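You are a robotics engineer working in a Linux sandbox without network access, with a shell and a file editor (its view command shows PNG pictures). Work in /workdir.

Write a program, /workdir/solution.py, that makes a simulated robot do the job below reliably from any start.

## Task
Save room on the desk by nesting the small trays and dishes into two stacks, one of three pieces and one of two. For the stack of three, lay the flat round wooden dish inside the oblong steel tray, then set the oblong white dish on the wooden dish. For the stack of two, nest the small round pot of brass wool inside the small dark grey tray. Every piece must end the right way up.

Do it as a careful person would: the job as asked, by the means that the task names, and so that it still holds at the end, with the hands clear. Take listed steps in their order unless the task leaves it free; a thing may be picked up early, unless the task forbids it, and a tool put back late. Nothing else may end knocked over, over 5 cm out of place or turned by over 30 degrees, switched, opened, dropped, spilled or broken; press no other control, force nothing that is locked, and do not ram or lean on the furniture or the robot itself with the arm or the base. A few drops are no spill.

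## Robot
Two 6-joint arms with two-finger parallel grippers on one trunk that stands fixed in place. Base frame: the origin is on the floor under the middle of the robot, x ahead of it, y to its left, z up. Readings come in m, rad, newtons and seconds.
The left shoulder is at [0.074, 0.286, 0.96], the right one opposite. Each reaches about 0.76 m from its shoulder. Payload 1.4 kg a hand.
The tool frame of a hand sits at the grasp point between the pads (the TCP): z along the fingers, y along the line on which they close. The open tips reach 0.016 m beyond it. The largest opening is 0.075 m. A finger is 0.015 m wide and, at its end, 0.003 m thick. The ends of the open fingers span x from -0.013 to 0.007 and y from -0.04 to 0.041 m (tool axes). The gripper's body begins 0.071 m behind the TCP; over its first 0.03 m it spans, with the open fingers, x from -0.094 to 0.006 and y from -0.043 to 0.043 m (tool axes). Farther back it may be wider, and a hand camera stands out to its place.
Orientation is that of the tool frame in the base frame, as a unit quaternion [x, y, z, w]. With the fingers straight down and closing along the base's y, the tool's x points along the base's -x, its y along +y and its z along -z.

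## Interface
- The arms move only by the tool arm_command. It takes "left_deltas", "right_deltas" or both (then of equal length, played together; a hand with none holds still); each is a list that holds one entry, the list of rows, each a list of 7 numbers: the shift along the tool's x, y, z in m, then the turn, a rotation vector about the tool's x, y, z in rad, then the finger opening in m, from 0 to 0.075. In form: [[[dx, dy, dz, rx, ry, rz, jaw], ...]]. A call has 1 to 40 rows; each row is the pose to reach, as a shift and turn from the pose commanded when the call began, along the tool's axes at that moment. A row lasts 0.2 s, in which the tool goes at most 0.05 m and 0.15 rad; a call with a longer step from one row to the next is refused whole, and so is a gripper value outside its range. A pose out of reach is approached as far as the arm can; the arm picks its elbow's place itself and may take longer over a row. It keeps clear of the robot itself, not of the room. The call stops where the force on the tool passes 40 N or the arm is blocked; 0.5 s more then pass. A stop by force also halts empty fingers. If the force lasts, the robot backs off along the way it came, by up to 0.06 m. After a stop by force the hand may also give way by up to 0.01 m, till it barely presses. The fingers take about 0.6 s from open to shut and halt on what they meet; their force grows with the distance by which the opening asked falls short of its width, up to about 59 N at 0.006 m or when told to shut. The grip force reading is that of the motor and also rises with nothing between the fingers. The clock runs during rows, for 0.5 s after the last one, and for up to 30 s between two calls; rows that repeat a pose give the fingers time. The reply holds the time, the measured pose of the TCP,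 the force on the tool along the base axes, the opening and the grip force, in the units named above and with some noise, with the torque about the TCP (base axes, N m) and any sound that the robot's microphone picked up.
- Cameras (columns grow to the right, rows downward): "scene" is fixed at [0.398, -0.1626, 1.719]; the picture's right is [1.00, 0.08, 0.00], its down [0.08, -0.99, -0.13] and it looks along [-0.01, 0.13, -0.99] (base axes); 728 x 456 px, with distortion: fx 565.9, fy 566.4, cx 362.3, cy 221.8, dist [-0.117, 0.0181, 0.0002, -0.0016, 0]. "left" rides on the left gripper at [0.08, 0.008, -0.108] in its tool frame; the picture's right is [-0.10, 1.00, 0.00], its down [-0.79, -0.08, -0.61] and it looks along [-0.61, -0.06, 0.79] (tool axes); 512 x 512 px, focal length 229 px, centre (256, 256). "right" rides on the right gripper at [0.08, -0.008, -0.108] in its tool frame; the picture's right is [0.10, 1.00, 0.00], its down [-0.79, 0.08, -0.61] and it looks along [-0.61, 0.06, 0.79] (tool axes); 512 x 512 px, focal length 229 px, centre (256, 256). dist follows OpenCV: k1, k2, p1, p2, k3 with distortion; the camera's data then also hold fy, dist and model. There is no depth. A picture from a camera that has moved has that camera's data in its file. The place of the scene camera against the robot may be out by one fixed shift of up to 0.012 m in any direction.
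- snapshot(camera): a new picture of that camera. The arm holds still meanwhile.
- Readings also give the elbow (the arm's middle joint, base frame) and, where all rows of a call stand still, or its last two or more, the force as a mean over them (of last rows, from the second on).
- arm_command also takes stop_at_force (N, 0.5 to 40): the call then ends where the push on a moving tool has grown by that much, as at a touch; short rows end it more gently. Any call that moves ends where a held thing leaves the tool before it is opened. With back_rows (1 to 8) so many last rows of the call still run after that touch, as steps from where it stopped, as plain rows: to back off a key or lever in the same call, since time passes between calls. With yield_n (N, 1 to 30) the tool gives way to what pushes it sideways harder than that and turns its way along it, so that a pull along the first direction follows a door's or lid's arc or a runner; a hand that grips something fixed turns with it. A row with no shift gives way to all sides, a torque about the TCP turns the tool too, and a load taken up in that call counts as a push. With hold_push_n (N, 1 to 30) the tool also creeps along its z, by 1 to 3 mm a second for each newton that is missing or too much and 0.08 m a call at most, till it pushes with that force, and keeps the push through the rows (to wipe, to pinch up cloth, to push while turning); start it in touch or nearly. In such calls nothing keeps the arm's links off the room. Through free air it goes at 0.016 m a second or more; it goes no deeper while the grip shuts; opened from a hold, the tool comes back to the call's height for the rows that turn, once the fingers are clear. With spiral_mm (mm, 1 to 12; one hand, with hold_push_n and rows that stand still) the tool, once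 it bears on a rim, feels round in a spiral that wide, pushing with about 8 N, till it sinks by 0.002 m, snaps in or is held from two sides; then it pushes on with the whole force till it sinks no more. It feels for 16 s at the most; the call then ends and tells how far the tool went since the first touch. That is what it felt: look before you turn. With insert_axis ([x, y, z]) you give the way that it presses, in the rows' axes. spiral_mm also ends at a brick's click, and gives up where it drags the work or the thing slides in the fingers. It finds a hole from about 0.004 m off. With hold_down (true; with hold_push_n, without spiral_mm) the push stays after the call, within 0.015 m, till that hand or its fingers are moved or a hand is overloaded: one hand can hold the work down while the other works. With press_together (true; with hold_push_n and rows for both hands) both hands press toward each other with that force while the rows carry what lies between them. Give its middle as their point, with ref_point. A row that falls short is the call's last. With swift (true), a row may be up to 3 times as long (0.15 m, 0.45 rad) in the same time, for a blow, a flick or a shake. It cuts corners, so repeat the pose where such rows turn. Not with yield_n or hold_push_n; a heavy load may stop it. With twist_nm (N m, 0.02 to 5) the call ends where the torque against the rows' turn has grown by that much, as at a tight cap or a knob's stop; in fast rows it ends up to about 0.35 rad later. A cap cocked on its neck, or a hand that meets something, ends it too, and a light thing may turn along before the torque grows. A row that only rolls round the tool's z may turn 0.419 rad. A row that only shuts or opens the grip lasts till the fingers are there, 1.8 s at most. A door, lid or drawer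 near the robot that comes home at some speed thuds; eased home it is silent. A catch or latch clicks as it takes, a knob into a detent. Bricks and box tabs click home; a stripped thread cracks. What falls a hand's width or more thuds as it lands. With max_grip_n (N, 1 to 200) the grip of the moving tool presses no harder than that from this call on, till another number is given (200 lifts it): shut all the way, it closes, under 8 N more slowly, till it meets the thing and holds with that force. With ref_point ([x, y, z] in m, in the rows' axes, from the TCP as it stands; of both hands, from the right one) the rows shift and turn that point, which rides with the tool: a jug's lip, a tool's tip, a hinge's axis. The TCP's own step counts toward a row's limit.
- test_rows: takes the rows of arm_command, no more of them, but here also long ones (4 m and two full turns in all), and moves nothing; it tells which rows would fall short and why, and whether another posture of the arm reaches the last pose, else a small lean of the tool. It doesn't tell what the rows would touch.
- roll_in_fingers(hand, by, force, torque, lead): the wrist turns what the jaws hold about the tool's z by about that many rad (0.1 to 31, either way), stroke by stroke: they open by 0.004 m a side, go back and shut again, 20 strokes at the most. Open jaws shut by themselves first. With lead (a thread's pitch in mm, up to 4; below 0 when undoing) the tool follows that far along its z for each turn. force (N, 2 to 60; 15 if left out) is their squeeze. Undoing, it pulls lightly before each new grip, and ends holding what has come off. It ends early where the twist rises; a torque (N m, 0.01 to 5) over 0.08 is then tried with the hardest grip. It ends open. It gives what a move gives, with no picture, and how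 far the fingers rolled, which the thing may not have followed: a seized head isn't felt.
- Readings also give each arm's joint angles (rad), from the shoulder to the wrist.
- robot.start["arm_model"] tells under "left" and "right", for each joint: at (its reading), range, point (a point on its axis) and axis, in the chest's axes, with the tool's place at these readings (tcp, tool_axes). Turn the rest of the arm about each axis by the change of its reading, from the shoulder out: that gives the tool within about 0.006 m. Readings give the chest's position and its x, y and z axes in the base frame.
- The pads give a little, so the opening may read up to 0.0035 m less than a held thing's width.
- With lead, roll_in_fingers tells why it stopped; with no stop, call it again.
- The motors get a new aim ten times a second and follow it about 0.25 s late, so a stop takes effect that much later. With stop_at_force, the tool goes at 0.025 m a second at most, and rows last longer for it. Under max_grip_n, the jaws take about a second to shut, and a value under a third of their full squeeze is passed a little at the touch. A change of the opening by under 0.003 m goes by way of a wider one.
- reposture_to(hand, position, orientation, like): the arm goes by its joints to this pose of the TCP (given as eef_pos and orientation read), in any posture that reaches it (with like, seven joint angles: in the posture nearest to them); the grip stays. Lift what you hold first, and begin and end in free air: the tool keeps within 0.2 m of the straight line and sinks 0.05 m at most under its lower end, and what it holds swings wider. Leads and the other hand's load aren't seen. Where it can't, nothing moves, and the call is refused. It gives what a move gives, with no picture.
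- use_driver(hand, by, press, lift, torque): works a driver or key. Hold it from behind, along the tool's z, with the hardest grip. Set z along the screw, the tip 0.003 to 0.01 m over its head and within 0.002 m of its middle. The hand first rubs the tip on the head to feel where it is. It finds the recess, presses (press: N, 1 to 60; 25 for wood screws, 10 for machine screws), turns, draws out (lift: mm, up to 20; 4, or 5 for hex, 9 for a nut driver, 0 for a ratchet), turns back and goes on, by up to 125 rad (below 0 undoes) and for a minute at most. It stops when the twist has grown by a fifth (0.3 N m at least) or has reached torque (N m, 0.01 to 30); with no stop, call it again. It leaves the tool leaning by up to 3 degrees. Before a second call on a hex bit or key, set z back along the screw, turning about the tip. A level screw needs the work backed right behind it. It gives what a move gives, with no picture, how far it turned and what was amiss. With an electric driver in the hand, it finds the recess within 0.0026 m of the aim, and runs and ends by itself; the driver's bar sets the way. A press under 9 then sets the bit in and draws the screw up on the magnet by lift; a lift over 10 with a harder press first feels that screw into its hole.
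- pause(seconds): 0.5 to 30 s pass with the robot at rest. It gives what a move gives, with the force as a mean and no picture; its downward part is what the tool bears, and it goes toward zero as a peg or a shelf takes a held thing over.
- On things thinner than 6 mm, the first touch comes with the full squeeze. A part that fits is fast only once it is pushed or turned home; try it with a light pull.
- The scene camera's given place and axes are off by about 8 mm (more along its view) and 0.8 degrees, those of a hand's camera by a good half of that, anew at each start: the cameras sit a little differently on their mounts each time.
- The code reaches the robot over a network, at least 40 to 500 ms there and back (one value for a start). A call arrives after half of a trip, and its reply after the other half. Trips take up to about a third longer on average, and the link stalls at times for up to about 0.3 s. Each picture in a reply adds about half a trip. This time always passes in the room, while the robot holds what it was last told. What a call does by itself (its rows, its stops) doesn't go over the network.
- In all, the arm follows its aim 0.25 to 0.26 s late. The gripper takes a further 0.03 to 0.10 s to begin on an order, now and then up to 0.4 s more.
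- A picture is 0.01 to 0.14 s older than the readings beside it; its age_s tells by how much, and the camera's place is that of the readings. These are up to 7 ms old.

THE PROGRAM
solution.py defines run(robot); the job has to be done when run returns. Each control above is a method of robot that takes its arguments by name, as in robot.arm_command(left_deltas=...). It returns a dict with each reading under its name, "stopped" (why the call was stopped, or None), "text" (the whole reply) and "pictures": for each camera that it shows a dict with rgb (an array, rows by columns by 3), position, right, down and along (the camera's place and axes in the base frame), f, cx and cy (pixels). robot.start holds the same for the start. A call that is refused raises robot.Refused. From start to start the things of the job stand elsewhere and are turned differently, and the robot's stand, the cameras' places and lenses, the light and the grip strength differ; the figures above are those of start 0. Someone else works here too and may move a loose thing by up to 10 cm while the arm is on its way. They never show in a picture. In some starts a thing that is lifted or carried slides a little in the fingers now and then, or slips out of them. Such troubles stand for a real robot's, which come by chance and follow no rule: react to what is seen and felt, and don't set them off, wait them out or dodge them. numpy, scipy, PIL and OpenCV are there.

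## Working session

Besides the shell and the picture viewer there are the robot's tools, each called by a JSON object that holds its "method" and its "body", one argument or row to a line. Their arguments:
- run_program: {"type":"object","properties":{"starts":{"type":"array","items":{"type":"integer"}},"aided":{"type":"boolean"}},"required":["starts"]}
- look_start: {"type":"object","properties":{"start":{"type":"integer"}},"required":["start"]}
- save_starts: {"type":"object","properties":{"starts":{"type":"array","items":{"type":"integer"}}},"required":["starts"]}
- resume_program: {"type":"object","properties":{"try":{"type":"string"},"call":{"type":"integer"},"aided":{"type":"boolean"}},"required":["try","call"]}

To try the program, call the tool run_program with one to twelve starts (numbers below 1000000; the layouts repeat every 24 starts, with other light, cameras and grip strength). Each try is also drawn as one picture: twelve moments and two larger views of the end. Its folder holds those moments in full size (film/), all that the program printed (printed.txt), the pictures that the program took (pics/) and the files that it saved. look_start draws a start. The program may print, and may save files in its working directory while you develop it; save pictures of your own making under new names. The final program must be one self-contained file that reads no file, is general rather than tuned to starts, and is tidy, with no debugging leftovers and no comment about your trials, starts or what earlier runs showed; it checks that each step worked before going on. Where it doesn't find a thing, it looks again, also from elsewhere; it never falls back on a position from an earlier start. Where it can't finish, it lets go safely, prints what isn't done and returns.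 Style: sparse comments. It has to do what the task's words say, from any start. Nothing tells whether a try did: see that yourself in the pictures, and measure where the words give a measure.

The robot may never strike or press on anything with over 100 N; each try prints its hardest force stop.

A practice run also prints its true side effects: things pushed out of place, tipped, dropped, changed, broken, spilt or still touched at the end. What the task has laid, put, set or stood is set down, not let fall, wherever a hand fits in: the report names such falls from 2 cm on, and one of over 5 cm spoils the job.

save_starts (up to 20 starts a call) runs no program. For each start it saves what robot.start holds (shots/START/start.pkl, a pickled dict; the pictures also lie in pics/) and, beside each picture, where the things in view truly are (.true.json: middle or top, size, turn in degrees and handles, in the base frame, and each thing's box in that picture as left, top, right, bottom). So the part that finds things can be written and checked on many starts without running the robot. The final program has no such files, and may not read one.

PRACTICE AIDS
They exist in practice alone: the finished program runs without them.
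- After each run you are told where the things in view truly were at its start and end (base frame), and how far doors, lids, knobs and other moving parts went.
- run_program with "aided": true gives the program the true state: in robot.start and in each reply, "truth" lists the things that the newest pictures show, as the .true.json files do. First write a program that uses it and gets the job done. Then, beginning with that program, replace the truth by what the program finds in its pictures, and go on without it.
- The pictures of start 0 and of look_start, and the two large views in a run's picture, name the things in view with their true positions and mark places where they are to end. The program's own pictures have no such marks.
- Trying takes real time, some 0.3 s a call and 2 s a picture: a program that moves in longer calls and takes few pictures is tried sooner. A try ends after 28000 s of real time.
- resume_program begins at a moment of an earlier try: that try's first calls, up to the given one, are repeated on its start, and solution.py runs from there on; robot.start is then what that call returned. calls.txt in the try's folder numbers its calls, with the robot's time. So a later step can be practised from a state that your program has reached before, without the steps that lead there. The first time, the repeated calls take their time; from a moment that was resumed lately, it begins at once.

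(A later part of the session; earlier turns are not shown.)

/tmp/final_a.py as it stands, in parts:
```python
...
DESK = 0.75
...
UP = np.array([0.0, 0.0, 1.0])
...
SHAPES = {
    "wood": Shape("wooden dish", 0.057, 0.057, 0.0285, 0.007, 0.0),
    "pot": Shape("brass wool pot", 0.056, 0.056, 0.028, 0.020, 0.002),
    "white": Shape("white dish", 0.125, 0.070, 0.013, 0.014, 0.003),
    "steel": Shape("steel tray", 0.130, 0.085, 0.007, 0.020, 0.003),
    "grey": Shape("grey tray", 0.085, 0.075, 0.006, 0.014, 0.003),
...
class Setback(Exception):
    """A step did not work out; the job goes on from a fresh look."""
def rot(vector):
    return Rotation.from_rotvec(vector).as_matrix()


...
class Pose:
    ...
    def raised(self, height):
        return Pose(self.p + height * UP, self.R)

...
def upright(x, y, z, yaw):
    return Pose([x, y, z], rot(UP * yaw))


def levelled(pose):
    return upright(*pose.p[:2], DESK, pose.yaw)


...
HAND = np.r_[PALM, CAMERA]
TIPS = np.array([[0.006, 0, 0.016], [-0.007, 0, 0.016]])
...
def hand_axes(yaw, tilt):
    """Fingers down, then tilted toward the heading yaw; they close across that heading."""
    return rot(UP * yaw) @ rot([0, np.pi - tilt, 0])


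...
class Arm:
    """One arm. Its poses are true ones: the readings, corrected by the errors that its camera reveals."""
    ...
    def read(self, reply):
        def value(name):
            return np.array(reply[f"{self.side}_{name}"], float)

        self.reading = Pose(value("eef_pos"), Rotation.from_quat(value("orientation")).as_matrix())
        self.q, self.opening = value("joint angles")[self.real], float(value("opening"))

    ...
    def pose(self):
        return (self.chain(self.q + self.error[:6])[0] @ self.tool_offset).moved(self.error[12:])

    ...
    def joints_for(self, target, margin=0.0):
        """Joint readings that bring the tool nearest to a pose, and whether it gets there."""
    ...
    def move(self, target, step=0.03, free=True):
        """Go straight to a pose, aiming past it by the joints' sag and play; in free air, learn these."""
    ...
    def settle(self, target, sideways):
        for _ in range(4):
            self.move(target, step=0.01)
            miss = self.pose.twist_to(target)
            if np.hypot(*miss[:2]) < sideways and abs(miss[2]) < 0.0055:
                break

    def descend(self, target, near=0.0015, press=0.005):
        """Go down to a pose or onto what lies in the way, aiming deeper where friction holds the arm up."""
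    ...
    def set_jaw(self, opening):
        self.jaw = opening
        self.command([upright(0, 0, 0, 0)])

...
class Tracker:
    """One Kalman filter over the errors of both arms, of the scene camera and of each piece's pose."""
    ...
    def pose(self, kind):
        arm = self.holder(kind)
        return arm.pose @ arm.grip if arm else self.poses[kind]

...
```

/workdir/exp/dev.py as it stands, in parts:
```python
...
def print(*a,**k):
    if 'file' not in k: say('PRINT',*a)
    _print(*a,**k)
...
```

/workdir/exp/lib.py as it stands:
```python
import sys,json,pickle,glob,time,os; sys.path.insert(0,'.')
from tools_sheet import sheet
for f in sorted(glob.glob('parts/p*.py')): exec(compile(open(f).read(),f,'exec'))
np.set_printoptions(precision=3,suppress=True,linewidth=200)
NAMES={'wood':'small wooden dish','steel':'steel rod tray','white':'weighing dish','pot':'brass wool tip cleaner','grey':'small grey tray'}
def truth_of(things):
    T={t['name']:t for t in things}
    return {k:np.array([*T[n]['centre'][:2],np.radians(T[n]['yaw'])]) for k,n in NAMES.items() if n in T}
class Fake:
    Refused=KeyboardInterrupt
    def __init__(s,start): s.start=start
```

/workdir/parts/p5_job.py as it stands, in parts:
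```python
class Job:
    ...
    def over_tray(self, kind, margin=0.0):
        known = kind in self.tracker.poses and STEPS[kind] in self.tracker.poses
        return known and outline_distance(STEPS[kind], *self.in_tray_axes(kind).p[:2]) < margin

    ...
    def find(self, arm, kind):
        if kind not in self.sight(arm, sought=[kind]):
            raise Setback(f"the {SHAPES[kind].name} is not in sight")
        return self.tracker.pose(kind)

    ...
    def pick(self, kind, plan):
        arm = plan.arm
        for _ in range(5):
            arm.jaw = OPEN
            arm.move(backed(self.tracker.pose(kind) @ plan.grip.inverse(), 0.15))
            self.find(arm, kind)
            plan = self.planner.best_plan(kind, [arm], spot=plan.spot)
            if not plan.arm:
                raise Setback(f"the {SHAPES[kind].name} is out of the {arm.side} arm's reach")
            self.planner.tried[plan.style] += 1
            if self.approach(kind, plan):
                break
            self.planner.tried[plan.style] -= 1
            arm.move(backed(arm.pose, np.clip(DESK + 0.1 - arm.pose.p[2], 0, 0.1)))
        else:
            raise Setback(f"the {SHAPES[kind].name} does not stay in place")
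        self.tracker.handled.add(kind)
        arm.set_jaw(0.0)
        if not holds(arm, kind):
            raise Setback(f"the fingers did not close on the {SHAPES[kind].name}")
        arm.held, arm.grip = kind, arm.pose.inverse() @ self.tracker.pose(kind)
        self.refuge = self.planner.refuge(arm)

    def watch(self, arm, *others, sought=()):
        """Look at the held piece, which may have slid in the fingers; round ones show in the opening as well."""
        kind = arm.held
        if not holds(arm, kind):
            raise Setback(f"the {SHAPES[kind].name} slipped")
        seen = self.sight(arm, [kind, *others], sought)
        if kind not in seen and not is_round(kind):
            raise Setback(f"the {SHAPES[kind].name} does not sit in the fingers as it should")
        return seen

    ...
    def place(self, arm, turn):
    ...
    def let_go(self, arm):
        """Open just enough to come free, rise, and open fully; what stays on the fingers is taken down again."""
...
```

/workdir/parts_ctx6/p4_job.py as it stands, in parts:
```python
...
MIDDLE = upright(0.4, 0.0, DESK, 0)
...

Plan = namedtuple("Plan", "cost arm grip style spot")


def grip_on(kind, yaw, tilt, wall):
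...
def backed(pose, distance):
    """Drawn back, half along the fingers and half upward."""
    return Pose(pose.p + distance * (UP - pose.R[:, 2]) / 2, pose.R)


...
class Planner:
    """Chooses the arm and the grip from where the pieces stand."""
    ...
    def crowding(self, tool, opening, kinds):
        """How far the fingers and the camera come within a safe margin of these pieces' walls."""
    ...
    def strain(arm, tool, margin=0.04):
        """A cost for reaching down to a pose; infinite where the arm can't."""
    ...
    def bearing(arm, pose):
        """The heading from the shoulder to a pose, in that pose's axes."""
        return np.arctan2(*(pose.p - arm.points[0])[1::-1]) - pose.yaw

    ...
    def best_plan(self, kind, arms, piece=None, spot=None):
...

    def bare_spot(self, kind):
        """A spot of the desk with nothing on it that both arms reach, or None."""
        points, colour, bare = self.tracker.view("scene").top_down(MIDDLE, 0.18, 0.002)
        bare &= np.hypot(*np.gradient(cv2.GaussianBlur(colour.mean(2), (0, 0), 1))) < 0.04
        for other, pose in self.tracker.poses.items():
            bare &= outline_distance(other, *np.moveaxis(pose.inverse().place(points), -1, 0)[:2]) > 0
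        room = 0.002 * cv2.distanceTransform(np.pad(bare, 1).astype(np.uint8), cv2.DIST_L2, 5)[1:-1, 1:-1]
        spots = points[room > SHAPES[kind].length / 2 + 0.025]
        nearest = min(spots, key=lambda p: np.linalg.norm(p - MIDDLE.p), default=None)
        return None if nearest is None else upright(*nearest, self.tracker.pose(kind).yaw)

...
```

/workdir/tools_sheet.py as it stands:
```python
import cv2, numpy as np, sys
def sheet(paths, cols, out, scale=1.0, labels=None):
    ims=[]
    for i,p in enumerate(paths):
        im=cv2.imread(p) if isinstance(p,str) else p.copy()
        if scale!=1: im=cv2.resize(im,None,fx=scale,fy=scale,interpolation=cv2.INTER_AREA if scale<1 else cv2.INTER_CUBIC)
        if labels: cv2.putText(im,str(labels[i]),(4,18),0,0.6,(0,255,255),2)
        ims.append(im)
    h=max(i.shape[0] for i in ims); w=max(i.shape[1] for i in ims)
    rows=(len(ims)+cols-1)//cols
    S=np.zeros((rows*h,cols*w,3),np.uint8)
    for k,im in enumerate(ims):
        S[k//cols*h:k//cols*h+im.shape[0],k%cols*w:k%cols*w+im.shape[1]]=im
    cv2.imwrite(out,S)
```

{"method": "run_program", "body": {
  "starts": [1000,1001,1002,1003,1004,1005,1006,1007,1008,1009,1010,1011]
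}}

```text
start 1000: the program ran to its end; ended at 221 s after 125 calls; force stops 0; side effects: none; picture: runs/027_start1000/film.png
truly, at the start (base frame, m): small wooden dish middle [0.663, -0.187, 0.753], turned 155.0 degrees; steel rod tray middle [0.54, 0.156, 0.76], turned -128.0 degrees; weighing dish middle [0.382, 0.085, 0.757], turned 169.0 degrees; brass wool tip cleaner middle [0.583, -0.119, 0.76], turned 74.0 degrees; small grey tray middle [0.552, -0.01, 0.757], turned 48.0 degrees; solder wire reel middle [0.35, 0.357, 0.764], turned -45.0 degrees; rechargeable battery middle [0.141, 0.283, 0.757], turned -45.0 degrees; rechargeable battery middle [0.177, 0.318, 0.757], turned -45.0 degrees; small copper square middle [0.484, 0.315, 0.764], turned -37.0 degrees; heatproof tile middle [0.484, 0.315, 0.756], turned -45.0 degrees; rechargeable battery middle [0.212, 0.353, 0.757], turned -45.0 degrees; mobile phone middle [0.668, 0.124, 0.754], turned -52.0 degrees; soldering iron lead middle [0.329, 0.478, 0.757]
truly, at the end (base frame, m): steel rod tray middle [0.54, 0.156, 0.76], turned -128.0 degrees; weighing dish middle [0.544, 0.159, 0.771], turned -128.0 degrees; brass wool tip cleaner middle [0.552, -0.009, 0.764], turned 70.0 degrees; small grey tray middle [0.552, -0.01, 0.757], turned 49.0 degrees; solder wire reel middle [0.35, 0.357, 0.764], turned -45.0 degrees; soldering iron lead middle [0.329, 0.478, 0.757]; rechargeable battery middle [0.212, 0.353, 0.757], turned -45.0 degrees; soldering iron middle [0.503, 0.522, 0.788], turned -45.0 degrees; soldering heat dial middle [0.395, 0.598, 0.79], turned to 0.0 degrees (shut 0.0, open 240.0); rechargeable battery middle [0.177, 0.318, 0.757], turned -45.0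 degrees; soldering station switch middle [0.436, 0.57, 0.786], turned to -11.0 degrees (shut -11.0, open 11.0); small copper square middle [0.484, 0.315, 0.764], turned -37.0 degrees; soldering iron rest middle [0.484, 0.506, 0.772], turned -45.0 degrees; heatproof tile middle [0.484, 0.315, 0.756], turned -45.0 degrees; rechargeable battery middle [0.141, 0.283, 0.757], turned -45.0 degrees; soldering station middle [0.456, 0.64, 0.797], turned -45.0 degrees
truly, parts that move: soldering heat dial turns from 0 (shut) to 240 (open) degrees: 0 at the start, 0 to 0 on the way, 0 at the end; soldering station switch turns from -11 (shut) to 11 (open) degrees: -11 at the start, -11 to -11 on the way, -11 at the end
Both stacks are done.

start 1001: the program ran to its end; ended at 205 s after 118 calls; force stops 0; side effects: none; picture: runs/027_start1001/film.png
truly, at the start (base frame, m): small wooden dish middle [0.518, -0.252, 0.753], turned 4.0 degrees; steel rod tray middle [0.482, 0.11, 0.76], turned -146.0 degrees; weighing dish middle [0.264, 0.021, 0.757], turned -113.0 degrees; brass wool tip cleaner middle [0.459, -0.166, 0.76], turned -63.0 degrees; small grey tray middle [0.538, -0.093, 0.757], turned 40.0 degrees; solder wire reel middle [0.315, 0.322, 0.764], turned -45.0 degrees; small copper square middle [0.449, 0.279, 0.764], turned -37.0 degrees; heatproof tile middle [0.449, 0.279, 0.756], turned -45.0 degrees; rechargeable battery middle [0.141, 0.283, 0.757], turned -45.0 degrees; rechargeable battery middle [0.177, 0.318, 0.757], turned -45.0 degrees; mobile phone middle [0.633, 0.088, 0.754], turned -52.0 degrees; soldering iron lead middle [0.294, 0.443, 0.757]; soldering iron middle [0.468, 0.487, 0.788], turned -45.0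 degrees; soldering iron rest middle [0.449, 0.47, 0.772], turned -45.0 degrees
truly, at the end (base frame, m): steel rod tray middle [0.482, 0.111, 0.76], turned -147.0 degrees; weighing dish middle [0.487, 0.112, 0.771], turned 33.0 degrees; brass wool tip cleaner middle [0.538, -0.091, 0.764], turned -89.0 degrees; small grey tray middle [0.538, -0.093, 0.757], turned 39.0 degrees; soldering iron lead middle [0.294, 0.443, 0.757]; soldering heat dial middle [0.359, 0.563, 0.79], turned to 0.0 degrees (shut 0.0, open 240.0); solder wire reel middle [0.315, 0.322, 0.764], turned -45.0 degrees; soldering station switch middle [0.4, 0.535, 0.786], turned to -11.0 degrees (shut -11.0, open 11.0); soldering iron middle [0.468, 0.487, 0.788], turned -45.0 degrees; soldering iron rest middle [0.449, 0.47, 0.772], turned -45.0 degrees; rechargeable battery middle [0.177, 0.318, 0.757], turned -45.0 degrees; soldering station middle [0.421, 0.605, 0.797], turned -45.0 degrees; small copper square middle [0.449, 0.279, 0.764], turned -37.0 degrees; rechargeable battery middle [0.141, 0.283, 0.757], turned -45.0 degrees; heatproof tile middle [0.449, 0.279, 0.756], turned -45.0 degrees; soldering station plug middle [0.511, 0.709, 0.842], turned -45.0 degrees
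truly, parts that move: soldering heat dial turns from 0 (shut) to 240 (open) degrees: 0 at the start, 0 to 0 on the way, 0 at the end; soldering station switch turns from -11 (shut) to 11 (open) degrees: -11 at the start, -11 to -11 on the way, -11 at the end
Setback: the white dish slipped.
Both stacks are done.

start 1002: the program ran to its end; ended at 167 s after 106 calls; force stops 0; side effects: none; picture: runs/027_start1002/film.png
truly, at the start (base frame, m): small wooden dish middle [0.583, -0.191, 0.753], turned -111.0 degrees; steel rod tray middle [0.51, 0.091, 0.76], turned 137.0 degrees; weighing dish middle [0.317, 0.163, 0.757], turned 165.0 degrees; brass wool tip cleaner middle [0.458, -0.127, 0.76], turned -4.0 degrees; small grey tray middle [0.637, -0.087, 0.757], turned -143.0 degrees; solder wire reel middle [0.35, 0.357, 0.764], turned -45.0 degrees; rechargeable battery middle [0.177, 0.318, 0.757], turned -45.0 degrees; rechargeable battery middle [0.212, 0.354, 0.757], turned -45.0 degrees; small copper square middle [0.484, 0.315, 0.764], turned -37.0 degrees; heatproof tile middle [0.484, 0.315, 0.756], turned -45.0 degrees; soldering iron lead middle [0.329, 0.478, 0.757]; mobile phone middle [0.668, 0.124, 0.754], turned -52.0 degrees; soldering iron middle [0.503, 0.522, 0.788], turned -45.0 degrees
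truly, at the end (base frame, m): steel rod tray middle [0.509, 0.093, 0.76], turned 137.0 degrees; weighing dish middle [0.514, 0.089, 0.771], turned 138.0 degrees; brass wool tip cleaner middle [0.64, -0.086, 0.764], turned -7.0 degrees; small grey tray middle [0.637, -0.087, 0.757], turned -143.0 degrees; solder wire reel middle [0.35, 0.357, 0.764], turned -45.0 degrees; soldering iron lead middle [0.329, 0.478, 0.757]; soldering iron middle [0.503, 0.522, 0.788], turned -45.0 degrees; soldering heat dial middle [0.395, 0.599, 0.79], turned to 0.0 degrees (shut 0.0, open 240.0); rechargeable battery middle [0.177, 0.318, 0.757], turned -45.0 degrees; soldering iron rest middle [0.484, 0.506, 0.772], turned -45.0 degrees; small copper square middle [0.484, 0.315, 0.764], turned -37.0 degrees; heatproof tile middle [0.484, 0.315, 0.756], turned -45.0 degrees; soldering station middle [0.456, 0.64, 0.797], turned -45.0 degrees; battery charger middle [0.647, 0.463, 0.763], turned -45.0 degrees; battery charger plug middle [0.688, 0.604, 0.842], turned -45.0 degrees
truly, parts that move: soldering heat dial turns from 0 (shut) to 240 (open) degrees: 0 at the start, 0 to 0 on the way, 0 at the end; soldering station switch turns from -11 (shut) to 11 (open) degrees: -11 at the start, -11 to -11 on the way, -11 at the end
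Both stacks are done.

start 1003: the program ran to its end; ended at 262 s after 131 calls; force stops 0; side effects: none; picture: runs/027_start1003/film.png
truly, at the start (base frame, m): small wooden dish middle [0.624, -0.2, 0.753], turned -138.0 degrees; steel rod tray middle [0.535, 0.01, 0.76], turned -52.0 degrees; weighing dish middle [0.351, 0.109, 0.757], turned 162.0 degrees; brass wool tip cleaner middle [0.476, -0.09, 0.76], turned -171.0 degrees; small grey tray middle [0.64, -0.083, 0.757], turned 137.0 degrees; rechargeable battery middle [0.177, 0.247, 0.757], turned -45.0 degrees; rechargeable battery middle [0.212, 0.283, 0.757], turned -45.0 degrees; rechargeable battery middle [0.248, 0.318, 0.757], turned -45.0 degrees; solder wire reel middle [0.385, 0.322, 0.764], turned -45.0 degrees; small copper square middle [0.52, 0.279, 0.764], turned -37.0 degrees; heatproof tile middle [0.52, 0.279, 0.756], turned -45.0 degrees; soldering iron lead middle [0.364, 0.443, 0.757]
truly, at the end (base frame, m): steel rod tray middle [0.537, 0.01, 0.76], turned -51.0 degrees; weighing dish middle [0.541, 0.006, 0.771], turned 129.0 degrees; brass wool tip cleaner middle [0.641, -0.084, 0.764], turned -178.0 degrees; small grey tray middle [0.64, -0.083, 0.757], turned 137.0 degrees; soldering iron lead middle [0.364, 0.443, 0.757]; solder wire reel middle [0.385, 0.322, 0.764], turned -45.0 degrees; rechargeable battery middle [0.248, 0.318, 0.757], turned -45.0 degrees; rechargeable battery middle [0.212, 0.283, 0.757], turned -45.0 degrees; soldering iron middle [0.539, 0.487, 0.788], turned -45.0 degrees; rechargeable battery middle [0.177, 0.247, 0.757], turned -45.0 degrees; soldering iron rest middle [0.52, 0.47, 0.772], turned -45.0 degrees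; small copper square middle [0.52, 0.279, 0.764], turned -37.0 degrees; heatproof tile middle [0.52, 0.279, 0.756], turned -45.0 degrees
truly, parts that move: soldering station switch turns from -11 (shut) to 11 (open) degrees: -11 at the start, -11 to -11 on the way, -11 at the end; soldering heat dial turns from 0 (shut) to 240 (open) degrees: 0 at the start, 0 to 0 on the way, 0 at the end
Setback: the white dish does not sit in the fingers as it should.
Both stacks are done.

start 1004: the program ran to its end; ended at 170 s after 102 calls; force stops 0; side effects: none; picture: runs/027_start1004/film.png
truly, at the start (base frame, m): small wooden dish middle [0.586, -0.209, 0.753], turned -51.0 degrees; steel rod tray middle [0.491, 0.097, 0.76], turned -48.0 degrees; weighing dish middle [0.347, 0.03, 0.757], turned 39.0 degrees; brass wool tip cleaner middle [0.506, -0.129, 0.76], turned -167.0 degrees; small grey tray middle [0.593, -0.004, 0.757], turned 137.0 degrees; rechargeable battery middle [0.212, 0.283, 0.757], turned -45.0 degrees; solder wire reel middle [0.385, 0.322, 0.764], turned -45.0 degrees; rechargeable battery middle [0.248, 0.318, 0.757], turned -45.0 degrees; small copper square middle [0.52, 0.279, 0.764], turned -37.0 degrees; heatproof tile middle [0.52, 0.279, 0.756], turned -45.0 degrees; soldering iron lead middle [0.364, 0.443, 0.757]; mobile phone middle [0.704, 0.088, 0.754], turned -52.0 degrees; soldering iron middle [0.539, 0.487, 0.788], turned -45.0 degrees
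truly, at the end (base frame, m): steel rod tray middle [0.491, 0.097, 0.76], turned -48.0 degrees; weighing dish middle [0.496, 0.093, 0.771], turned -48.0 degrees; brass wool tip cleaner middle [0.594, -0.002, 0.764], turned -158.0 degrees; small grey tray middle [0.593, -0.004, 0.757], turned 137.0 degrees; soldering iron lead middle [0.364, 0.443, 0.757]; rechargeable battery middle [0.248, 0.318, 0.757], turned -45.0 degrees; solder wire reel middle [0.385, 0.322, 0.764], turned -45.0 degrees; soldering heat dial middle [0.43, 0.563, 0.79], turned to 0.0 degrees (shut 0.0, open 240.0); rechargeable battery middle [0.212, 0.283, 0.757], turned -45.0 degrees; soldering station switch middle [0.471, 0.535, 0.786], turned to -11.0 degrees (shut -11.0, open 11.0); soldering iron middle [0.539, 0.487, 0.788], turned -45.0 degrees; rechargeable battery middle [0.177, 0.247, 0.757], turned -45.0 degrees; soldering iron rest middle [0.52, 0.47, 0.772], turned -45.0 degrees; soldering station middle [0.491, 0.605, 0.797], turned -45.0 degrees; small copper square middle [0.52, 0.279, 0.764], turned -37.0 degrees; heatproof tile middle [0.52, 0.279, 0.756], turned -45.0 degrees
truly, parts that move: soldering heat dial turns from 0 (shut) to 240 (open) degrees: 0 at the start, 0 to 0 on the way, 0 at the end; soldering station switch turns from -11 (shut) to 11 (open) degrees: -11 at the start, -11 to -11 on the way, -11 at the end
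Both stacks are done.

start 1005: the program ran to its end; ended at 157 s after 96 calls; force stops 0; side effects: none; picture: runs/027_start1005/film.png
truly, at the start (base frame, m): small wooden dish middle [0.572, -0.172, 0.753], turned 42.0 degrees; steel rod tray middle [0.485, 0.06, 0.76], turned 136.0 degrees; weighing dish middle [0.3, 0.097, 0.757], turned -35.0 degrees; brass wool tip cleaner middle [0.487, -0.081, 0.76], turned 122.0 degrees; small grey tray middle [0.587, -0.039, 0.757], turned 159.0 degrees; rechargeable battery middle [0.177, 0.318, 0.757], turned -45.0 degrees; rechargeable battery middle [0.212, 0.354, 0.757], turned -45.0 degrees; solder wire reel middle [0.35, 0.357, 0.764], turned -45.0 degrees; small copper square middle [0.484, 0.315, 0.764], turned -37.0 degrees; heatproof tile middle [0.484, 0.315, 0.756], turned -45.0 degrees
truly, at the end (base frame, m): steel rod tray middle [0.485, 0.06, 0.76], turned 136.0 degrees; weighing dish middle [0.486, 0.057, 0.771], turned -43.0 degrees; brass wool tip cleaner middle [0.586, -0.04, 0.764], turned 121.0 degrees; small grey tray middle [0.587, -0.039, 0.757], turned 159.0 degrees; soldering iron lead middle [0.329, 0.478, 0.757]; solder wire reel middle [0.35, 0.357, 0.764], turned -45.0 degrees; rechargeable battery middle [0.212, 0.354, 0.757], turned -45.0 degrees; soldering heat dial middle [0.395, 0.599, 0.79], turned to 0.0 degrees (shut 0.0, open 240.0); rechargeable battery middle [0.177, 0.318, 0.757], turned -45.0 degrees; soldering iron middle [0.503, 0.522, 0.788], turned -45.0 degrees; soldering iron rest middle [0.484, 0.506, 0.772], turned -45.0 degrees; small copper square middle [0.484, 0.315, 0.764], turned -37.0 degrees; heatproof tile middle [0.484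, 0.315, 0.756], turned -45.0 degrees; soldering station middle [0.456, 0.64, 0.797], turned -45.0 degrees; soldering station plug middle [0.546, 0.745, 0.842], turned -45.0 degrees; battery charger middle [0.647, 0.463, 0.763], turned -45.0 degrees
truly, parts that move: soldering heat dial turns from 0 (shut) to 240 (open) degrees: 0 at the start, 0 to 0 on the way, 0 at the end; soldering station switch turns from -11 (shut) to 11 (open) degrees: -11 at the start, -11 to -11 on the way, -11 at the end
Both stacks are done.

start 1006: the program ran to its end; ended at 198 s after 95 calls; force stops 0; side effects: none; picture: runs/027_start1006/film.png
truly, at the start (base frame, m): small wooden dish middle [0.511, -0.184, 0.753], turned 130.0 degrees; steel rod tray middle [0.458, 0.089, 0.76], turned -48.0 degrees; weighing dish middle [0.235, 0.151, 0.757], turned -127.0 degrees; brass wool tip cleaner middle [0.386, -0.006, 0.76], turned -50.0 degrees; small grey tray middle [0.535, -0.052, 0.757], turned 5.0 degrees; solder wire reel middle [0.315, 0.392, 0.764], turned -45.0 degrees; small copper square middle [0.449, 0.35, 0.764], turned -37.0 degrees; heatproof tile middle [0.449, 0.35, 0.756], turned -45.0 degrees; rechargeable battery middle [0.177, 0.389, 0.757], turned -45.0 degrees; mobile phone middle [0.633, 0.159, 0.754], turned -52.0 degrees; soldering iron lead middle [0.294, 0.513, 0.757]
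truly, at the end (base frame, m): steel rod tray middle [0.458, 0.089, 0.76], turned -48.0 degrees; weighing dish middle [0.459, 0.084, 0.771], turned -47.0 degrees; brass wool tip cleaner middle [0.536, -0.051, 0.764], turned -35.0 degrees; small grey tray middle [0.535, -0.052, 0.757], turned 5.0 degrees; solder wire reel middle [0.315, 0.392, 0.764], turned -45.0 degrees; soldering iron lead middle [0.294, 0.513, 0.757]; rechargeable battery middle [0.177, 0.389, 0.757], turned -45.0 degrees; soldering iron middle [0.468, 0.557, 0.788], turned -45.0 degrees; small copper square middle [0.449, 0.35, 0.764], turned -37.0 degrees; heatproof tile middle [0.449, 0.35, 0.756], turned -45.0 degrees; soldering heat dial middle [0.359, 0.634, 0.79], turned to 0.0 degrees (shut 0.0, open 240.0); soldering iron rest middle [0.449, 0.541, 0.772], turned -45.0 degrees; soldering station middle [0.421, 0.675, 0.797], turned -45.0 degrees; battery charger middle [0.612, 0.499, 0.763], turned -45.0 degrees
truly, parts that move: soldering station switch turns from -11 (shut) to 11 (open) degrees: -11 at the start, -11 to -11 on the way, -11 at the end; soldering heat dial turns from 0 (shut) to 240 (open) degrees: 0 at the start, 0 to 0 on the way, 0 at the end
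Both stacks are done.

start 1007: the program ran to its end; ended at 125 s after 64 calls; force stops 0; side effects: none; picture: runs/027_start1007/film.png
truly, at the start (base frame, m): small wooden dish middle [0.66, -0.24, 0.753], turned 37.0 degrees; steel rod tray middle [0.53, 0.091, 0.76], turned 54.0 degrees; weighing dish middle [0.346, 0.104, 0.757], turned 130.0 degrees; brass wool tip cleaner middle [0.521, -0.194, 0.76], turned 149.0 degrees; small grey tray middle [0.597, -0.064, 0.757], turned -36.0 degrees; rechargeable battery middle [0.177, 0.247, 0.757], turned -45.0 degrees; rechargeable battery middle [0.212, 0.283, 0.757], turned -45.0 degrees; solder wire reel middle [0.385, 0.322, 0.764], turned -45.0 degrees; rechargeable battery middle [0.248, 0.318, 0.757], turned -45.0 degrees; small copper square middle [0.52, 0.279, 0.764], turned -37.0 degrees; heatproof tile middle [0.52, 0.279, 0.756], turned -45.0 degrees; soldering iron lead middle [0.364, 0.443, 0.757]; mobile phone middle [0.704, 0.088, 0.754], turned -52.0 degrees
truly, at the end (base frame, m): small wooden dish middle [0.753, -0.205, 0.754], turned 40.0 degrees; steel rod tray middle [0.53, 0.091, 0.76], turned 54.0 degrees; weighing dish middle [0.346, 0.104, 0.757], turned 130.0 degrees; brass wool tip cleaner middle [0.598, -0.062, 0.764], turned 160.0 degrees; small grey tray middle [0.597, -0.064, 0.757], turned -36.0 degrees; soldering iron lead middle [0.364, 0.443, 0.757]; rechargeable battery middle [0.248, 0.318, 0.757], turned -45.0 degrees; solder wire reel middle [0.385, 0.322, 0.764], turned -45.0 degrees; soldering heat dial middle [0.43, 0.563, 0.79], turned to 0.0 degrees (shut 0.0, open 240.0); rechargeable battery middle [0.212, 0.283, 0.757],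 turned -45.0 degrees; soldering station switch middle [0.471, 0.535, 0.786], turned to -11.0 degrees (shut -11.0, open 11.0); soldering iron middle [0.539, 0.487, 0.788], turned -45.0 degrees; rechargeable battery middle [0.177, 0.247, 0.757], turned -45.0 degrees; soldering iron rest middle [0.52, 0.47, 0.772], turned -45.0 degrees; soldering station middle [0.491, 0.605, 0.797], turned -45.0 degrees; small copper square middle [0.52, 0.279, 0.764], turned -37.0 degrees
truly, parts that move: soldering heat dial turns from 0 (shut) to 240 (open) degrees: 0 at the start, 0 to 0 on the way, 0 at the end; soldering station switch turns from -11 (shut) to 11 (open) degrees: -11 at the start, -11 to -11 on the way, -11 at the end
Setback: the wooden dish is out of the right arm's reach.
Setback: neither arm can take the wooden dish to its tray.
Setback: neither arm can take the wooden dish to its tray.
Setback: neither arm can take the wooden dish to its tray.
Setback: neither arm can take the wooden dish to its tray.
Setback: neither arm can take the wooden dish to its tray.
Setback: neither arm can take the wooden dish to its tray.
Not done: the wooden dish is not nested in the steel tray.
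Not done: the white dish is not nested in the steel tray.

start 1008: the program ran to its end; ended at 210 s after 125 calls; force stops 0; side effects: none; picture: runs/027_start1008/film.png
truly, at the start (base frame, m): small wooden dish middle [0.66, -0.237, 0.753], turned 16.0 degrees; steel rod tray middle [0.462, 0.105, 0.76], turned -138.0 degrees; weighing dish middle [0.334, -0.001, 0.757], turned -131.0 degrees; brass wool tip cleaner middle [0.468, -0.173, 0.76], turned -21.0 degrees; small grey tray middle [0.593, -0.11, 0.757], turned -142.0 degrees; rechargeable battery middle [0.141, 0.283, 0.757], turned -45.0 degrees; solder wire reel middle [0.315, 0.322, 0.764], turned -45.0 degrees; rechargeable battery middle [0.177, 0.318, 0.757], turned -45.0 degrees; small copper square middle [0.449, 0.279, 0.764], turned -37.0 degrees; heatproof tile middle [0.449, 0.279, 0.756], turned -45.0 degrees; soldering iron lead middle [0.294, 0.443, 0.757]
truly, at the end (base frame, m): steel rod tray middle [0.461, 0.107, 0.76], turned -138.0 degrees; weighing dish middle [0.466, 0.107, 0.771], turned 43.0 degrees; brass wool tip cleaner middle [0.595, -0.11, 0.764], turned -35.0 degrees; small grey tray middle [0.593, -0.11, 0.757], turned -142.0 degrees; soldering iron lead middle [0.294, 0.443, 0.757]; solder wire reel middle [0.315, 0.322, 0.764], turned -45.0 degrees; soldering iron middle [0.468, 0.487, 0.788], turned -45.0 degrees; soldering heat dial middle [0.359, 0.563, 0.79], turned to 0.0 degrees (shut 0.0, open 240.0); soldering station switch middle [0.4, 0.535, 0.786], turned to -11.0 degrees (shut -11.0, open 11.0); soldering iron rest middle [0.449, 0.47, 0.772], turned -45.0 degrees; rechargeable battery middle [0.177, 0.318, 0.757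], turned -45.0 degrees; soldering station middle [0.421, 0.605, 0.797], turned -45.0 degrees; small copper square middle [0.449, 0.279, 0.764], turned -37.0 degrees; heatproof tile middle [0.449, 0.279, 0.756], turned -45.0 degrees; rechargeable battery middle [0.141, 0.283, 0.757], turned -45.0 degrees; soldering station plug middle [0.511, 0.709, 0.842], turned -45.0 degrees
truly, parts that move: soldering heat dial turns from 0 (shut) to 240 (open) degrees: 0 at the start, 0 to 0 on the way, 0 at the end; soldering station switch turns from -11 (shut) to 11 (open) degrees: -11 at the start, -11 to -11 on the way, -11 at the end
Both stacks are done.

start 1009: the program ran to its end; ended at 204 s after 103 calls; force stops 0; side effects: none; picture: runs/027_start1009/film.png
truly, at the start (base frame, m): small wooden dish middle [0.503, -0.225, 0.753], turned 167.0 degrees; steel rod tray middle [0.486, 0.09, 0.76], turned -139.0 degrees; weighing dish middle [0.296, 0.142, 0.757], turned -5.0 degrees; brass wool tip cleaner middle [0.338, -0.057, 0.76], turned -119.0 degrees; small grey tray middle [0.589, -0.107, 0.757], turned -158.0 degrees; solder wire reel middle [0.315, 0.322, 0.764], turned -45.0 degrees; small copper square middle [0.449, 0.279, 0.764], turned -37.0 degrees; heatproof tile middle [0.449, 0.279, 0.756], turned -45.0 degrees; rechargeable battery middle [0.177, 0.318, 0.757], turned -45.0 degrees; soldering iron lead middle [0.294, 0.443, 0.757]; mobile phone middle [0.633, 0.088, 0.754], turned -52.0 degrees; soldering iron middle [0.468, 0.487, 0.788], turned -45.0 degrees; soldering iron rest middle [0.449, 0.47, 0.772], turned -45.0 degrees
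truly, at the end (base frame, m): steel rod tray middle [0.485, 0.091, 0.76], turned -139.0 degrees; weighing dish middle [0.49, 0.093, 0.772], turned 41.0 degrees; brass wool tip cleaner middle [0.59, -0.109, 0.764], turned -170.0 degrees; small grey tray middle [0.589, -0.107, 0.757], turned -158.0 degrees; soldering iron lead middle [0.294, 0.443, 0.757]; solder wire reel middle [0.315, 0.322, 0.764], turned -45.0 degrees; soldering station switch middle [0.4, 0.535, 0.786], turned to -11.0 degrees (shut -11.0, open 11.0); soldering iron middle [0.468, 0.487, 0.788], turned -45.0 degrees; soldering iron rest middle [0.449, 0.47, 0.772], turned -45.0 degrees; rechargeable battery middle [0.177, 0.318, 0.757], turned -45.0 degrees; soldering station middle [0.421, 0.605, 0.797], turned -45.0 degrees; small copper square middle [0.449, 0.279, 0.764], turned -37.0 degrees; heatproof tile middle [0.449, 0.279, 0.756], turned -45.0 degrees; soldering station plug middle [0.511, 0.709, 0.842], turned -45.0 degrees; battery charger middle [0.612, 0.428, 0.763], turned -45.0 degrees; battery charger cord middle [0.653, 0.523, 0.768]
truly, parts that move: soldering station switch turns from -11 (shut) to 11 (open) degrees: -11 at the start, -11 to -11 on the way, -11 at the end; soldering heat dial turns from 0 (shut) to 240 (open) degrees: 0 at the start, 0 to 0 on the way, 0 at the end; left contact spring slides from 0 (shut) to 4 (open) mm: -0 at the start, -0 to -0 on the way, -0 at the end
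Both stacks are done.

start 1010: the program ran to its end; ended at 172 s after 99 calls; force stops 0; side effects: none; picture: runs/027_start1010/film.png
truly, at the start (base frame, m): small wooden dish middle [0.578, -0.295, 0.753], turned -143.0 degrees; steel rod tray middle [0.45, 0.078, 0.76], turned 41.0 degrees; weighing dish middle [0.308, -0.039, 0.757], turned -26.0 degrees; brass wool tip cleaner middle [0.481, -0.181, 0.76], turned -168.0 degrees; small grey tray middle [0.566, -0.088, 0.757], turned -147.0 degrees; solder wire reel middle [0.315, 0.322, 0.764], turned -45.0 degrees; small copper square middle [0.449, 0.279, 0.764], turned -37.0 degrees; rechargeable battery middle [0.177, 0.318, 0.757], turned -45.0 degrees; heatproof tile middle [0.449, 0.279, 0.756], turned -45.0 degrees; mobile phone middle [0.633, 0.088, 0.754], turned -52.0 degrees
truly, at the end (base frame, m): steel rod tray middle [0.45, 0.078, 0.76], turned 41.0 degrees; weighing dish middle [0.455, 0.081, 0.772], turned 42.0 degrees; brass wool tip cleaner middle [0.566, -0.089, 0.764], turned -176.0 degrees; small grey tray middle [0.566, -0.088, 0.757], turned -147.0 degrees; soldering iron lead middle [0.294, 0.443, 0.757]; solder wire reel middle [0.315, 0.322, 0.764], turned -45.0 degrees; soldering iron middle [0.468, 0.487, 0.788], turned -45.0 degrees; soldering station switch middle [0.4, 0.535, 0.786], turned to -11.0 degrees (shut -11.0, open 11.0); soldering heat dial middle [0.359, 0.563, 0.79], turned to 0.0 degrees (shut 0.0, open 240.0); soldering iron rest middle [0.449, 0.47, 0.772], turned -45.0 degrees; rechargeable battery middle [0.177, 0.318, 0.757], turned -45.0 degrees; soldering station middle [0.421, 0.605, 0.797], turned -45.0 degrees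; small copper square middle [0.449, 0.279, 0.764], turned -37.0 degrees; heatproof tile middle [0.449, 0.279, 0.756], turned -45.0 degrees; rechargeable battery middle [0.141, 0.283, 0.757], turned -45.0 degrees; soldering station plug middle [0.511, 0.709, 0.842], turned -45.0 degrees
truly, parts that move: soldering heat dial turns from 0 (shut) to 240 (open) degrees: 0 at the start, 0 to 0 on the way, 0 at the end; soldering station switch turns from -11 (shut) to 11 (open) degrees: -11 at the start, -11 to -11 on the way, -11 at the end
Both stacks are done.

start 1011: the program ran to its end; ended at 155 s after 93 calls; force stops 0; side effects: none; picture: runs/027_start1011/film.png
truly, at the start (base frame, m): small wooden dish middle [0.527, -0.228, 0.753], turned -22.0 degrees; steel rod tray middle [0.417, 0.092, 0.76], turned -45.0 degrees; weighing dish middle [0.312, 0.063, 0.757], turned 137.0 degrees; brass wool tip cleaner middle [0.4, -0.144, 0.76], turned -75.0 degrees; small grey tray middle [0.595, -0.132, 0.757], turned -47.0 degrees; small copper square middle [0.414, 0.315, 0.764], turned -37.0 degrees; solder wire reel middle [0.279, 0.357, 0.764], turned -45.0 degrees; heatproof tile middle [0.414, 0.315, 0.756], turned -45.0 degrees; rechargeable battery middle [0.141, 0.353, 0.757], turned -45.0 degrees; mobile phone middle [0.598, 0.124, 0.754], turned -52.0 degrees
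truly, at the end (base frame, m): small wooden dish middle [0.411, 0.087, 0.757], turned 18.0 degrees; steel rod tray middle [0.413, 0.088, 0.76], turned -45.0 degrees; weighing dish middle [0.419, 0.089, 0.771], turned 135.0 degrees; brass wool tip cleaner middle [0.595, -0.132, 0.764], turned -83.0 degrees; small grey tray middle [0.595, -0.132, 0.757], turned -47.0 degrees; solder wire reel middle [0.279, 0.357, 0.764], turned -45.0 degrees; soldering iron lead middle [0.258, 0.478, 0.757]; soldering iron middle [0.433, 0.522, 0.788], turned -45.0 degrees; soldering station switch middle [0.365, 0.57, 0.786], turned to -11.0 degrees (shut -11.0, open 11.0); soldering heat dial middle [0.324, 0.598, 0.79], turned to 0.0 degrees (shut 0.0, open 240.0); soldering iron rest middle [0.414, 0.506, 0.772], turned -45.0 degrees; small copper square middle [0.414, 0.315, 0.764], turned -37.0 degrees; rechargeable battery middle [0.141, 0.353, 0.757], turned -45.0 degrees; heatproof tile middle [0.414, 0.315, 0.756], turned -45.0 degrees; soldering station middle [0.385, 0.64, 0.797], turned -45.0 degrees; battery charger middle [0.576, 0.463, 0.763], turned -45.0 degrees
truly, parts that move: soldering station switch turns from -11 (shut) to 11 (open) degrees: -11 at the start, -11 to -11 on the way, -11 at the end; soldering heat dial turns from 0 (shut) to 240 (open) degrees: 0 at the start, 0 to 0 on the way, 0 at the end
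Both stacks are done.
```

```bash
cd /workdir; ls runs/027_start1007 runs/027_start1007/pics | head -30; cat > exp/reach.py <<'E'
exec(open('exp/lib.py').read())
D=pickle.load(open('runs/025_start47/rec.pkl','rb')); rb=Fake(D['start']); arms={s:Arm(rb,s) for s in('left','right')}; a=arms['right']
print(a.limits); print(a.points, a.rest_pose.p)
head=np.arctan2(-0.205+0.286,0.753-0.074); u=np.array([np.cos(head),np.sin(head),0]); print('needed r',np.hypot(-0.205+0.286,0.753-0.074))
for straight in (0.45,0.25):
  Arm.STRAIGHTEST=straight
  for roll in (0,45,90,120,180):
    row=[]
    for tilt in (34,42,46,50,55,60,66,72):
        R=hand_axes(head,np.radians(tilt))@rot([0,0,np.radians(roll)]); best=None
        for r in np.arange(0.55,0.8,0.004):
            tip=np.array([0.074,-0.286,DESK])+u*r; P=Pose(tip-R@[0,0,0.016]+[0,0,0.004],R)
            if a.joints_for(P,0.0)[1]: best=r
        row.append('%d:%s/%.0f'%(tilt,'%.3f'%best if best else '-',(P.place(HAND)[:,2].min()-DESK)*1e3))
    print(straight,'roll',roll,' '.join(row))
E
python exp/reach.py
```

```text
runs/027_start1007:
calls.txt
film
film.png
pics
printed.txt
solution.py

runs/027_start1007/pics:
000_left.json
000_left.png
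000_right.json
000_right.png
000_scene.json
000_scene.png
003_scene.json
003_scene.png
004_scene.json
004_scene.png
007_right.json
007_right.png
009_right.json
009_right.png
012_right.json
012_right.png
016_right.json
016_right.png
019_scene.json
019_scene.png
020_scene.json
[[-2.583  3.019]
 [-1.536  2.059]
 [ 0.035  3.054]
 [-1.536  1.536]
 [ 0.035  3.107]
 [-2.059  2.059]]
[[ 0.06  -0.3    0.919]
 [ 0.079 -0.295  0.96 ]
 [ 0.122 -0.285  1.22 ]
 [ 0.367 -0.227  1.223]
 [ 0.406 -0.218  1.149]
 [ 0.367 -0.227  1.114]] [ 0.322 -0.226  0.983]
needed r 0.6838143022780381
0.45 roll 0 34:0.622/42 42:0.654/22 46:0.670/11 50:0.682/1 55:0.698/-12 60:0.714/-25 66:0.726/-39 72:0.738/-54
0.45 roll 45 34:0.634/36 42:0.662/24 46:0.678/17 50:0.690/7 55:0.706/-6 60:0.718/-18 66:0.730/-33 72:0.742/-47
0.45 roll 90 34:0.658/29 42:0.686/16 46:0.698/9 50:0.710/3 55:0.722/-5 60:0.730/-14 66:0.738/-23 72:0.742/-33
0.45 roll 120 34:0.678/9 42:0.646/-9 46:0.622/-17 50:0.590/-25 55:0.550/-36 60:-/-45 66:-/-57 72:-/-68
0.45 roll 180 34:-/13 42:-/-3 46:-/-11 50:-/-19 55:-/-28 60:-/-38 66:-/-49 72:-/-59
0.25 roll 0 34:0.626/42 42:0.658/22 46:0.674/11 50:0.686/1 55:0.702/-12 60:0.718/-25 66:0.730/-39 72:0.742/-54
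0.25 roll 45 34:0.634/36 42:0.666/24 46:0.682/17 50:0.694/7 55:0.710/-6 60:0.722/-18 66:0.734/-33 72:0.742/-47
0.25 roll 90 34:0.662/29 42:0.690/16 46:0.702/9 50:0.714/3 55:0.726/-5 60:0.734/-14 66:0.742/-23 72:0.746/-33
0.25 roll 120 34:0.678/9 42:0.646/-9 46:0.622/-17 50:0.590/-25 55:0.550/-36 60:-/-45 66:-/-57 72:-/-68
0.25 roll 180 34:-/13 42:-/-3 46:-/-11 50:-/-19 55:-/-28 60:-/-38 66:-/-49 72:-/-59
```

View /workdir/runs/027_start1007/film.png

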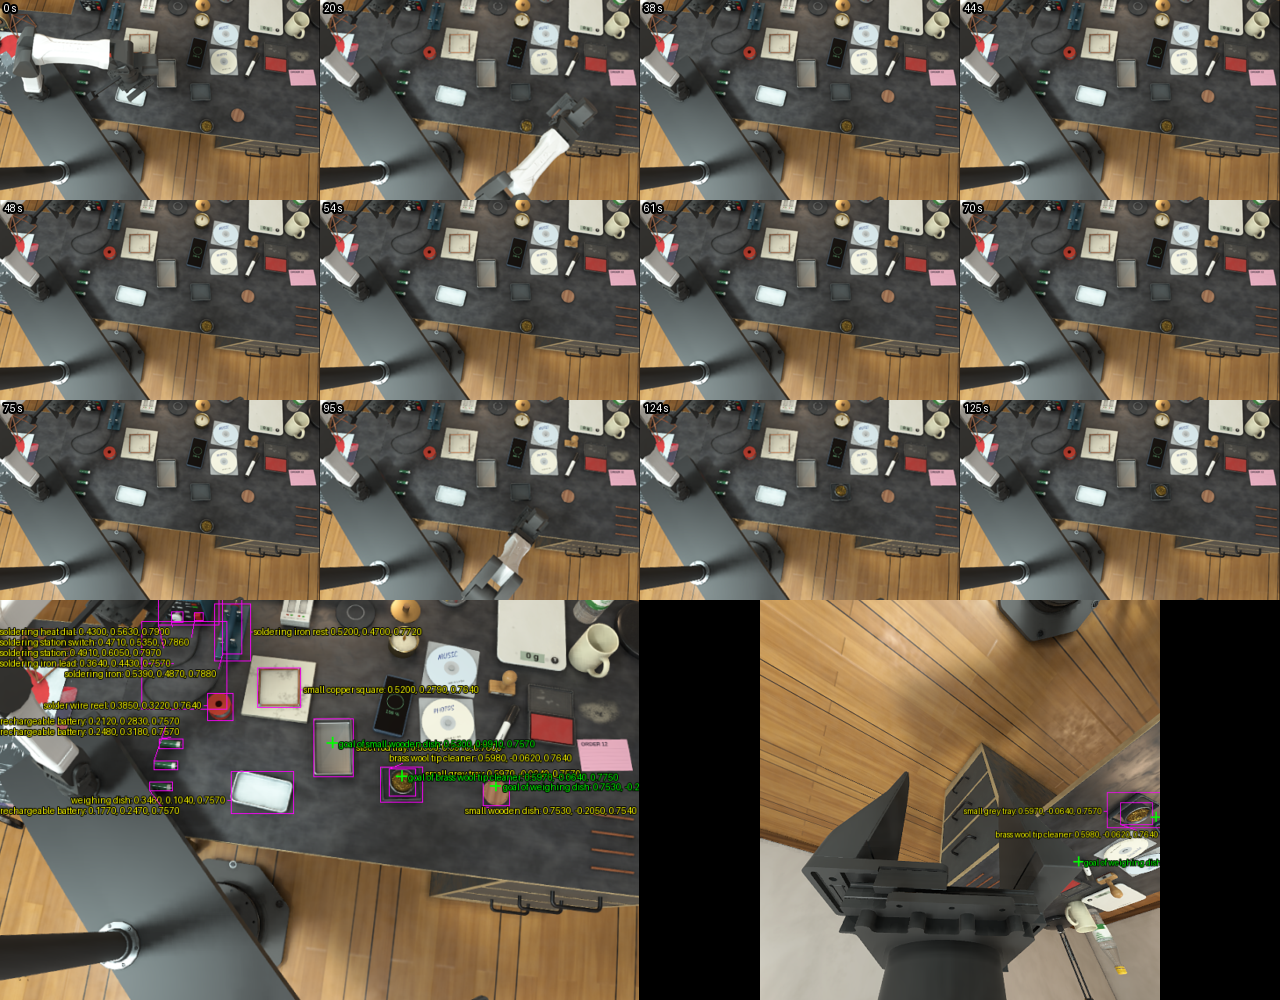

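```bash
cd /workdir; python - <<'E'
def sub(f,a,b):
    s=open(f).read(); assert s.count(a)==1,(f,a,s.count(a)); open(f,'w').write(s.replace(a,b))
sub('parts/p4_job.py','''Plan = namedtuple("Plan", "cost arm grip style spot")
''','''Plan = namedtuple("Plan", "cost arm grip style spot")
Stroke = namedtuple("Stroke", "cost arm start end")
''')
sub('parts/p4_job.py','''    def bare_spot(self, kind):''','''    def best_stroke(self, kind, arms):
        """A stroke of the shut fingertips on top of a flat piece that slides it toward the arm's shoulder."""
        piece, others = levelled(self.tracker.pose(kind)), [other for other in self.tracker.poses if other != kind]
        strokes = []
        for arm, inward, tilt, roll in product(arms, (0, 0.008, 0.016), np.radians([38, 44, 48, 52]), (0, -0.7, 0.7)):
            outward, ends = piece @ upright(0, 0, SHAPES[kind].height, self.bearing(arm, piece)), []
            for way, steeper in ((0, 0), (0.07, 0.2)):
                axes = hand_axes(0, tilt - steeper) @ rot(UP * roll)
                ends.append(outward @ Pose([-inward - way, 0, 0] - min(TIPS @ axes.T, key=lambda tip: tip[2]), axes))
            cost = sum(self.strain(arm, tool, 0.02) + 200 * self.crowding(tool, 0, others) for tool in ends)
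            strokes.append(Stroke(cost + 60 * inward + 3 * tilt + abs(roll), arm, *ends))
        stroke = min(strokes, key=lambda stroke: stroke.cost)
        if stroke.cost == np.inf:
            raise Setback(f"the {SHAPES[kind].name} is out of reach")
        return stroke

    def bare_spot(self, kind):''')
sub('parts/p5_job.py','''    def watch(self, arm, *others, sought=()):''','''    def pull_nearer(self, kind):
        """Slide a flat piece that is too far off to grip toward the robot."""
        stroke = self.planner.best_stroke(kind, self.arms.values())
        arm = stroke.arm
        for distance in (0.15, 0.08, 0.04):
            arm.move(backed(stroke.start, distance))
            self.find(arm, kind)
            stroke = self.planner.best_stroke(kind, [arm])
        arm.set_jaw(0.0)
        arm.settle(backed(stroke.start, 0.015), sideways=0.003)
        arm.descend(stroke.start.raised(-0.002), press=0.003)
        arm.move(stroke.end.raised(-0.004), step=0.006, free=False)
        self.let_go(arm)

    def watch(self, arm, *others, sought=()):''')
sub('parts/p5_job.py','''        arm = plan.arm
        if not arm:
            raise Setback(f"neither''','''        arm = plan.arm
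        if not arm and kind == "wood" and not self.over_tray(kind):
            return self.pull_nearer(kind)
        if not arm:
            raise Setback(f"neither''')
E
cat > exp/st.py <<'E'
exec(open('exp/lib.py').read())
D=pickle.load(open('runs/025_start47/rec.pkl','rb')); rb=Fake(D['start']); arms={s:Arm(rb,s) for s in('left','right')}; tr=Tracker(rb,arms); pl=Planner(arms,tr)
tr.poses={'steel':upright(.53,.091,DESK,np.radians(54)),'white':upright(.346,.104,DESK,np.radians(130)),'pot':upright(.521,-.194,DESK,0),'grey':upright(.597,-.064,DESK,np.radians(-36))}
for r in (0.6,0.62,0.63,0.64,0.65,0.66,0.67,0.684,0.695,0.705,0.715):
    tr.poses['wood']=upright(0.074+r*np.cos(.12),-.286+r*np.sin(.12),DESK,0.3); t=time.time()
    p=pl.best_plan('wood',list(arms.values()),spot=MIDDLE); s='none' if not p.arm else 'tilt %.0f c%.2f'%(np.degrees(p.style[2]),p.cost)
    try: k=pl.best_stroke('wood',arms.values()); s+=' | stroke %.2f tilt %.0f roll %.2f in %.0f cam %.0f e%.2f'%(k.cost,180-np.degrees(k.start.lean),k.start.R[2,1],np.linalg.norm((k.start.place(TIPS[0])-tr.poses['wood'].p)[:2])*1e3,(k.start.place(HAND)[:,2].min()-DESK)*1e3,k.arm.joints_for(k.start)[0][2])
    except Setback as e: s+=' | '+str(e)
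    print(r,s,'%.1fs'%(time.time()-t))
E
python exp/st.py
```

```text
0.6 tilt 34 c1.81 | stroke 1.99 tilt 38 roll 0.00 in 0 cam 38 e1.01 2.5s
0.62 tilt 38 c2.21 | stroke 2.55 tilt 38 roll 0.00 in 0 cam 38 e0.77 2.4s
0.63 tilt 42 c2.49 | stroke 2.77 tilt 44 roll 0.00 in 0 cam 24 e0.95 2.5s
0.64 tilt 46 c2.51 | stroke 2.51 tilt 48 roll 0.00 in 0 cam 14 e1.00 2.5s
0.65 tilt 46 c2.72 | stroke 2.58 tilt 48 roll 0.00 in 0 cam 14 e0.89 2.6s
0.66 tilt 46 c3.39 | stroke 2.94 tilt 48 roll 0.00 in 0 cam 14 e0.76 2.5s
0.67 none | stroke 3.56 tilt 48 roll 0.00 in 8 cam 14 e0.73 2.6s
0.684 none | stroke 4.69 tilt 48 roll 0.00 in 16 cam 14 e0.62 2.7s
0.695 none | the wooden dish is out of reach 2.5s
0.705 none | the wooden dish is out of reach 2.2s
0.715 none | the wooden dish is out of reach 3.0s
```

```bash
cd /workdir; cat > exp/st2.py <<'E'
exec(open('exp/st.py').read().split('for r in')[0])
a=arms['right']
for roll in (0,0.4,0.7,-0.7,1.0,1.3,1.57):
    row=[]
    for tilt in (44,46,48,50,52,54):
        axes=hand_axes(0.12,np.radians(tilt))@rot(UP*roll); best=0
        for r in np.arange(0.62,0.74,0.003):
            P=Pose(np.array([0.074+r*np.cos(.12),-.286+r*np.sin(.12),DESK+0.007])-min(TIPS@axes.T,key=lambda t:t[2]),axes)
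            if a.joints_for(P,0.02)[1]: best=r; q=a.joints_for(P,0.02)[0]
        row.append('%d:%.3f/%.0f'%(tilt,best,(P.place(HAND)[:,2].min()-DESK)*1e3))
    print(roll,' '.join(row),q.round(2))
E
python exp/st2.py
```

```text
0 44:0.656/24 46:0.665/19 48:0.671/14 50:0.680/9 52:0.686/4 54:0.692/-1 [0.14 1.45 0.55 0.21 1.59 0.01]
0.4 44:0.659/21 46:0.668/15 48:0.674/10 50:0.683/5 52:0.689/0 54:0.695/-5 [0.11 1.46 0.53 0.21 1.56 0.39]
0.7 44:0.665/25 46:0.671/20 48:0.680/15 50:0.686/10 52:0.692/5 54:0.698/0 [0.09 1.46 0.55 0.19 1.54 0.68]
-0.7 44:0.665/25 46:0.671/20 48:0.677/15 50:0.686/10 52:0.692/5 54:0.698/0 [ 0.2   1.48  0.52  0.21  1.63 -0.65]
1.0 44:0.674/22 46:0.680/19 48:0.686/16 50:0.692/12 52:0.698/9 54:0.704/6 [0.07 1.48 0.55 0.17 1.53 0.97]
1.3 44:0.683/17 46:0.689/14 48:0.695/10 50:0.701/7 52:0.707/4 54:0.713/1 [0.06 1.53 0.49 0.18 1.52 1.27]
1.57 44:0.692/16 46:0.698/12 48:0.704/9 50:0.710/6 52:0.713/2 54:0.719/-1 [0.06 1.54 0.51 0.15 1.52 1.53]
```

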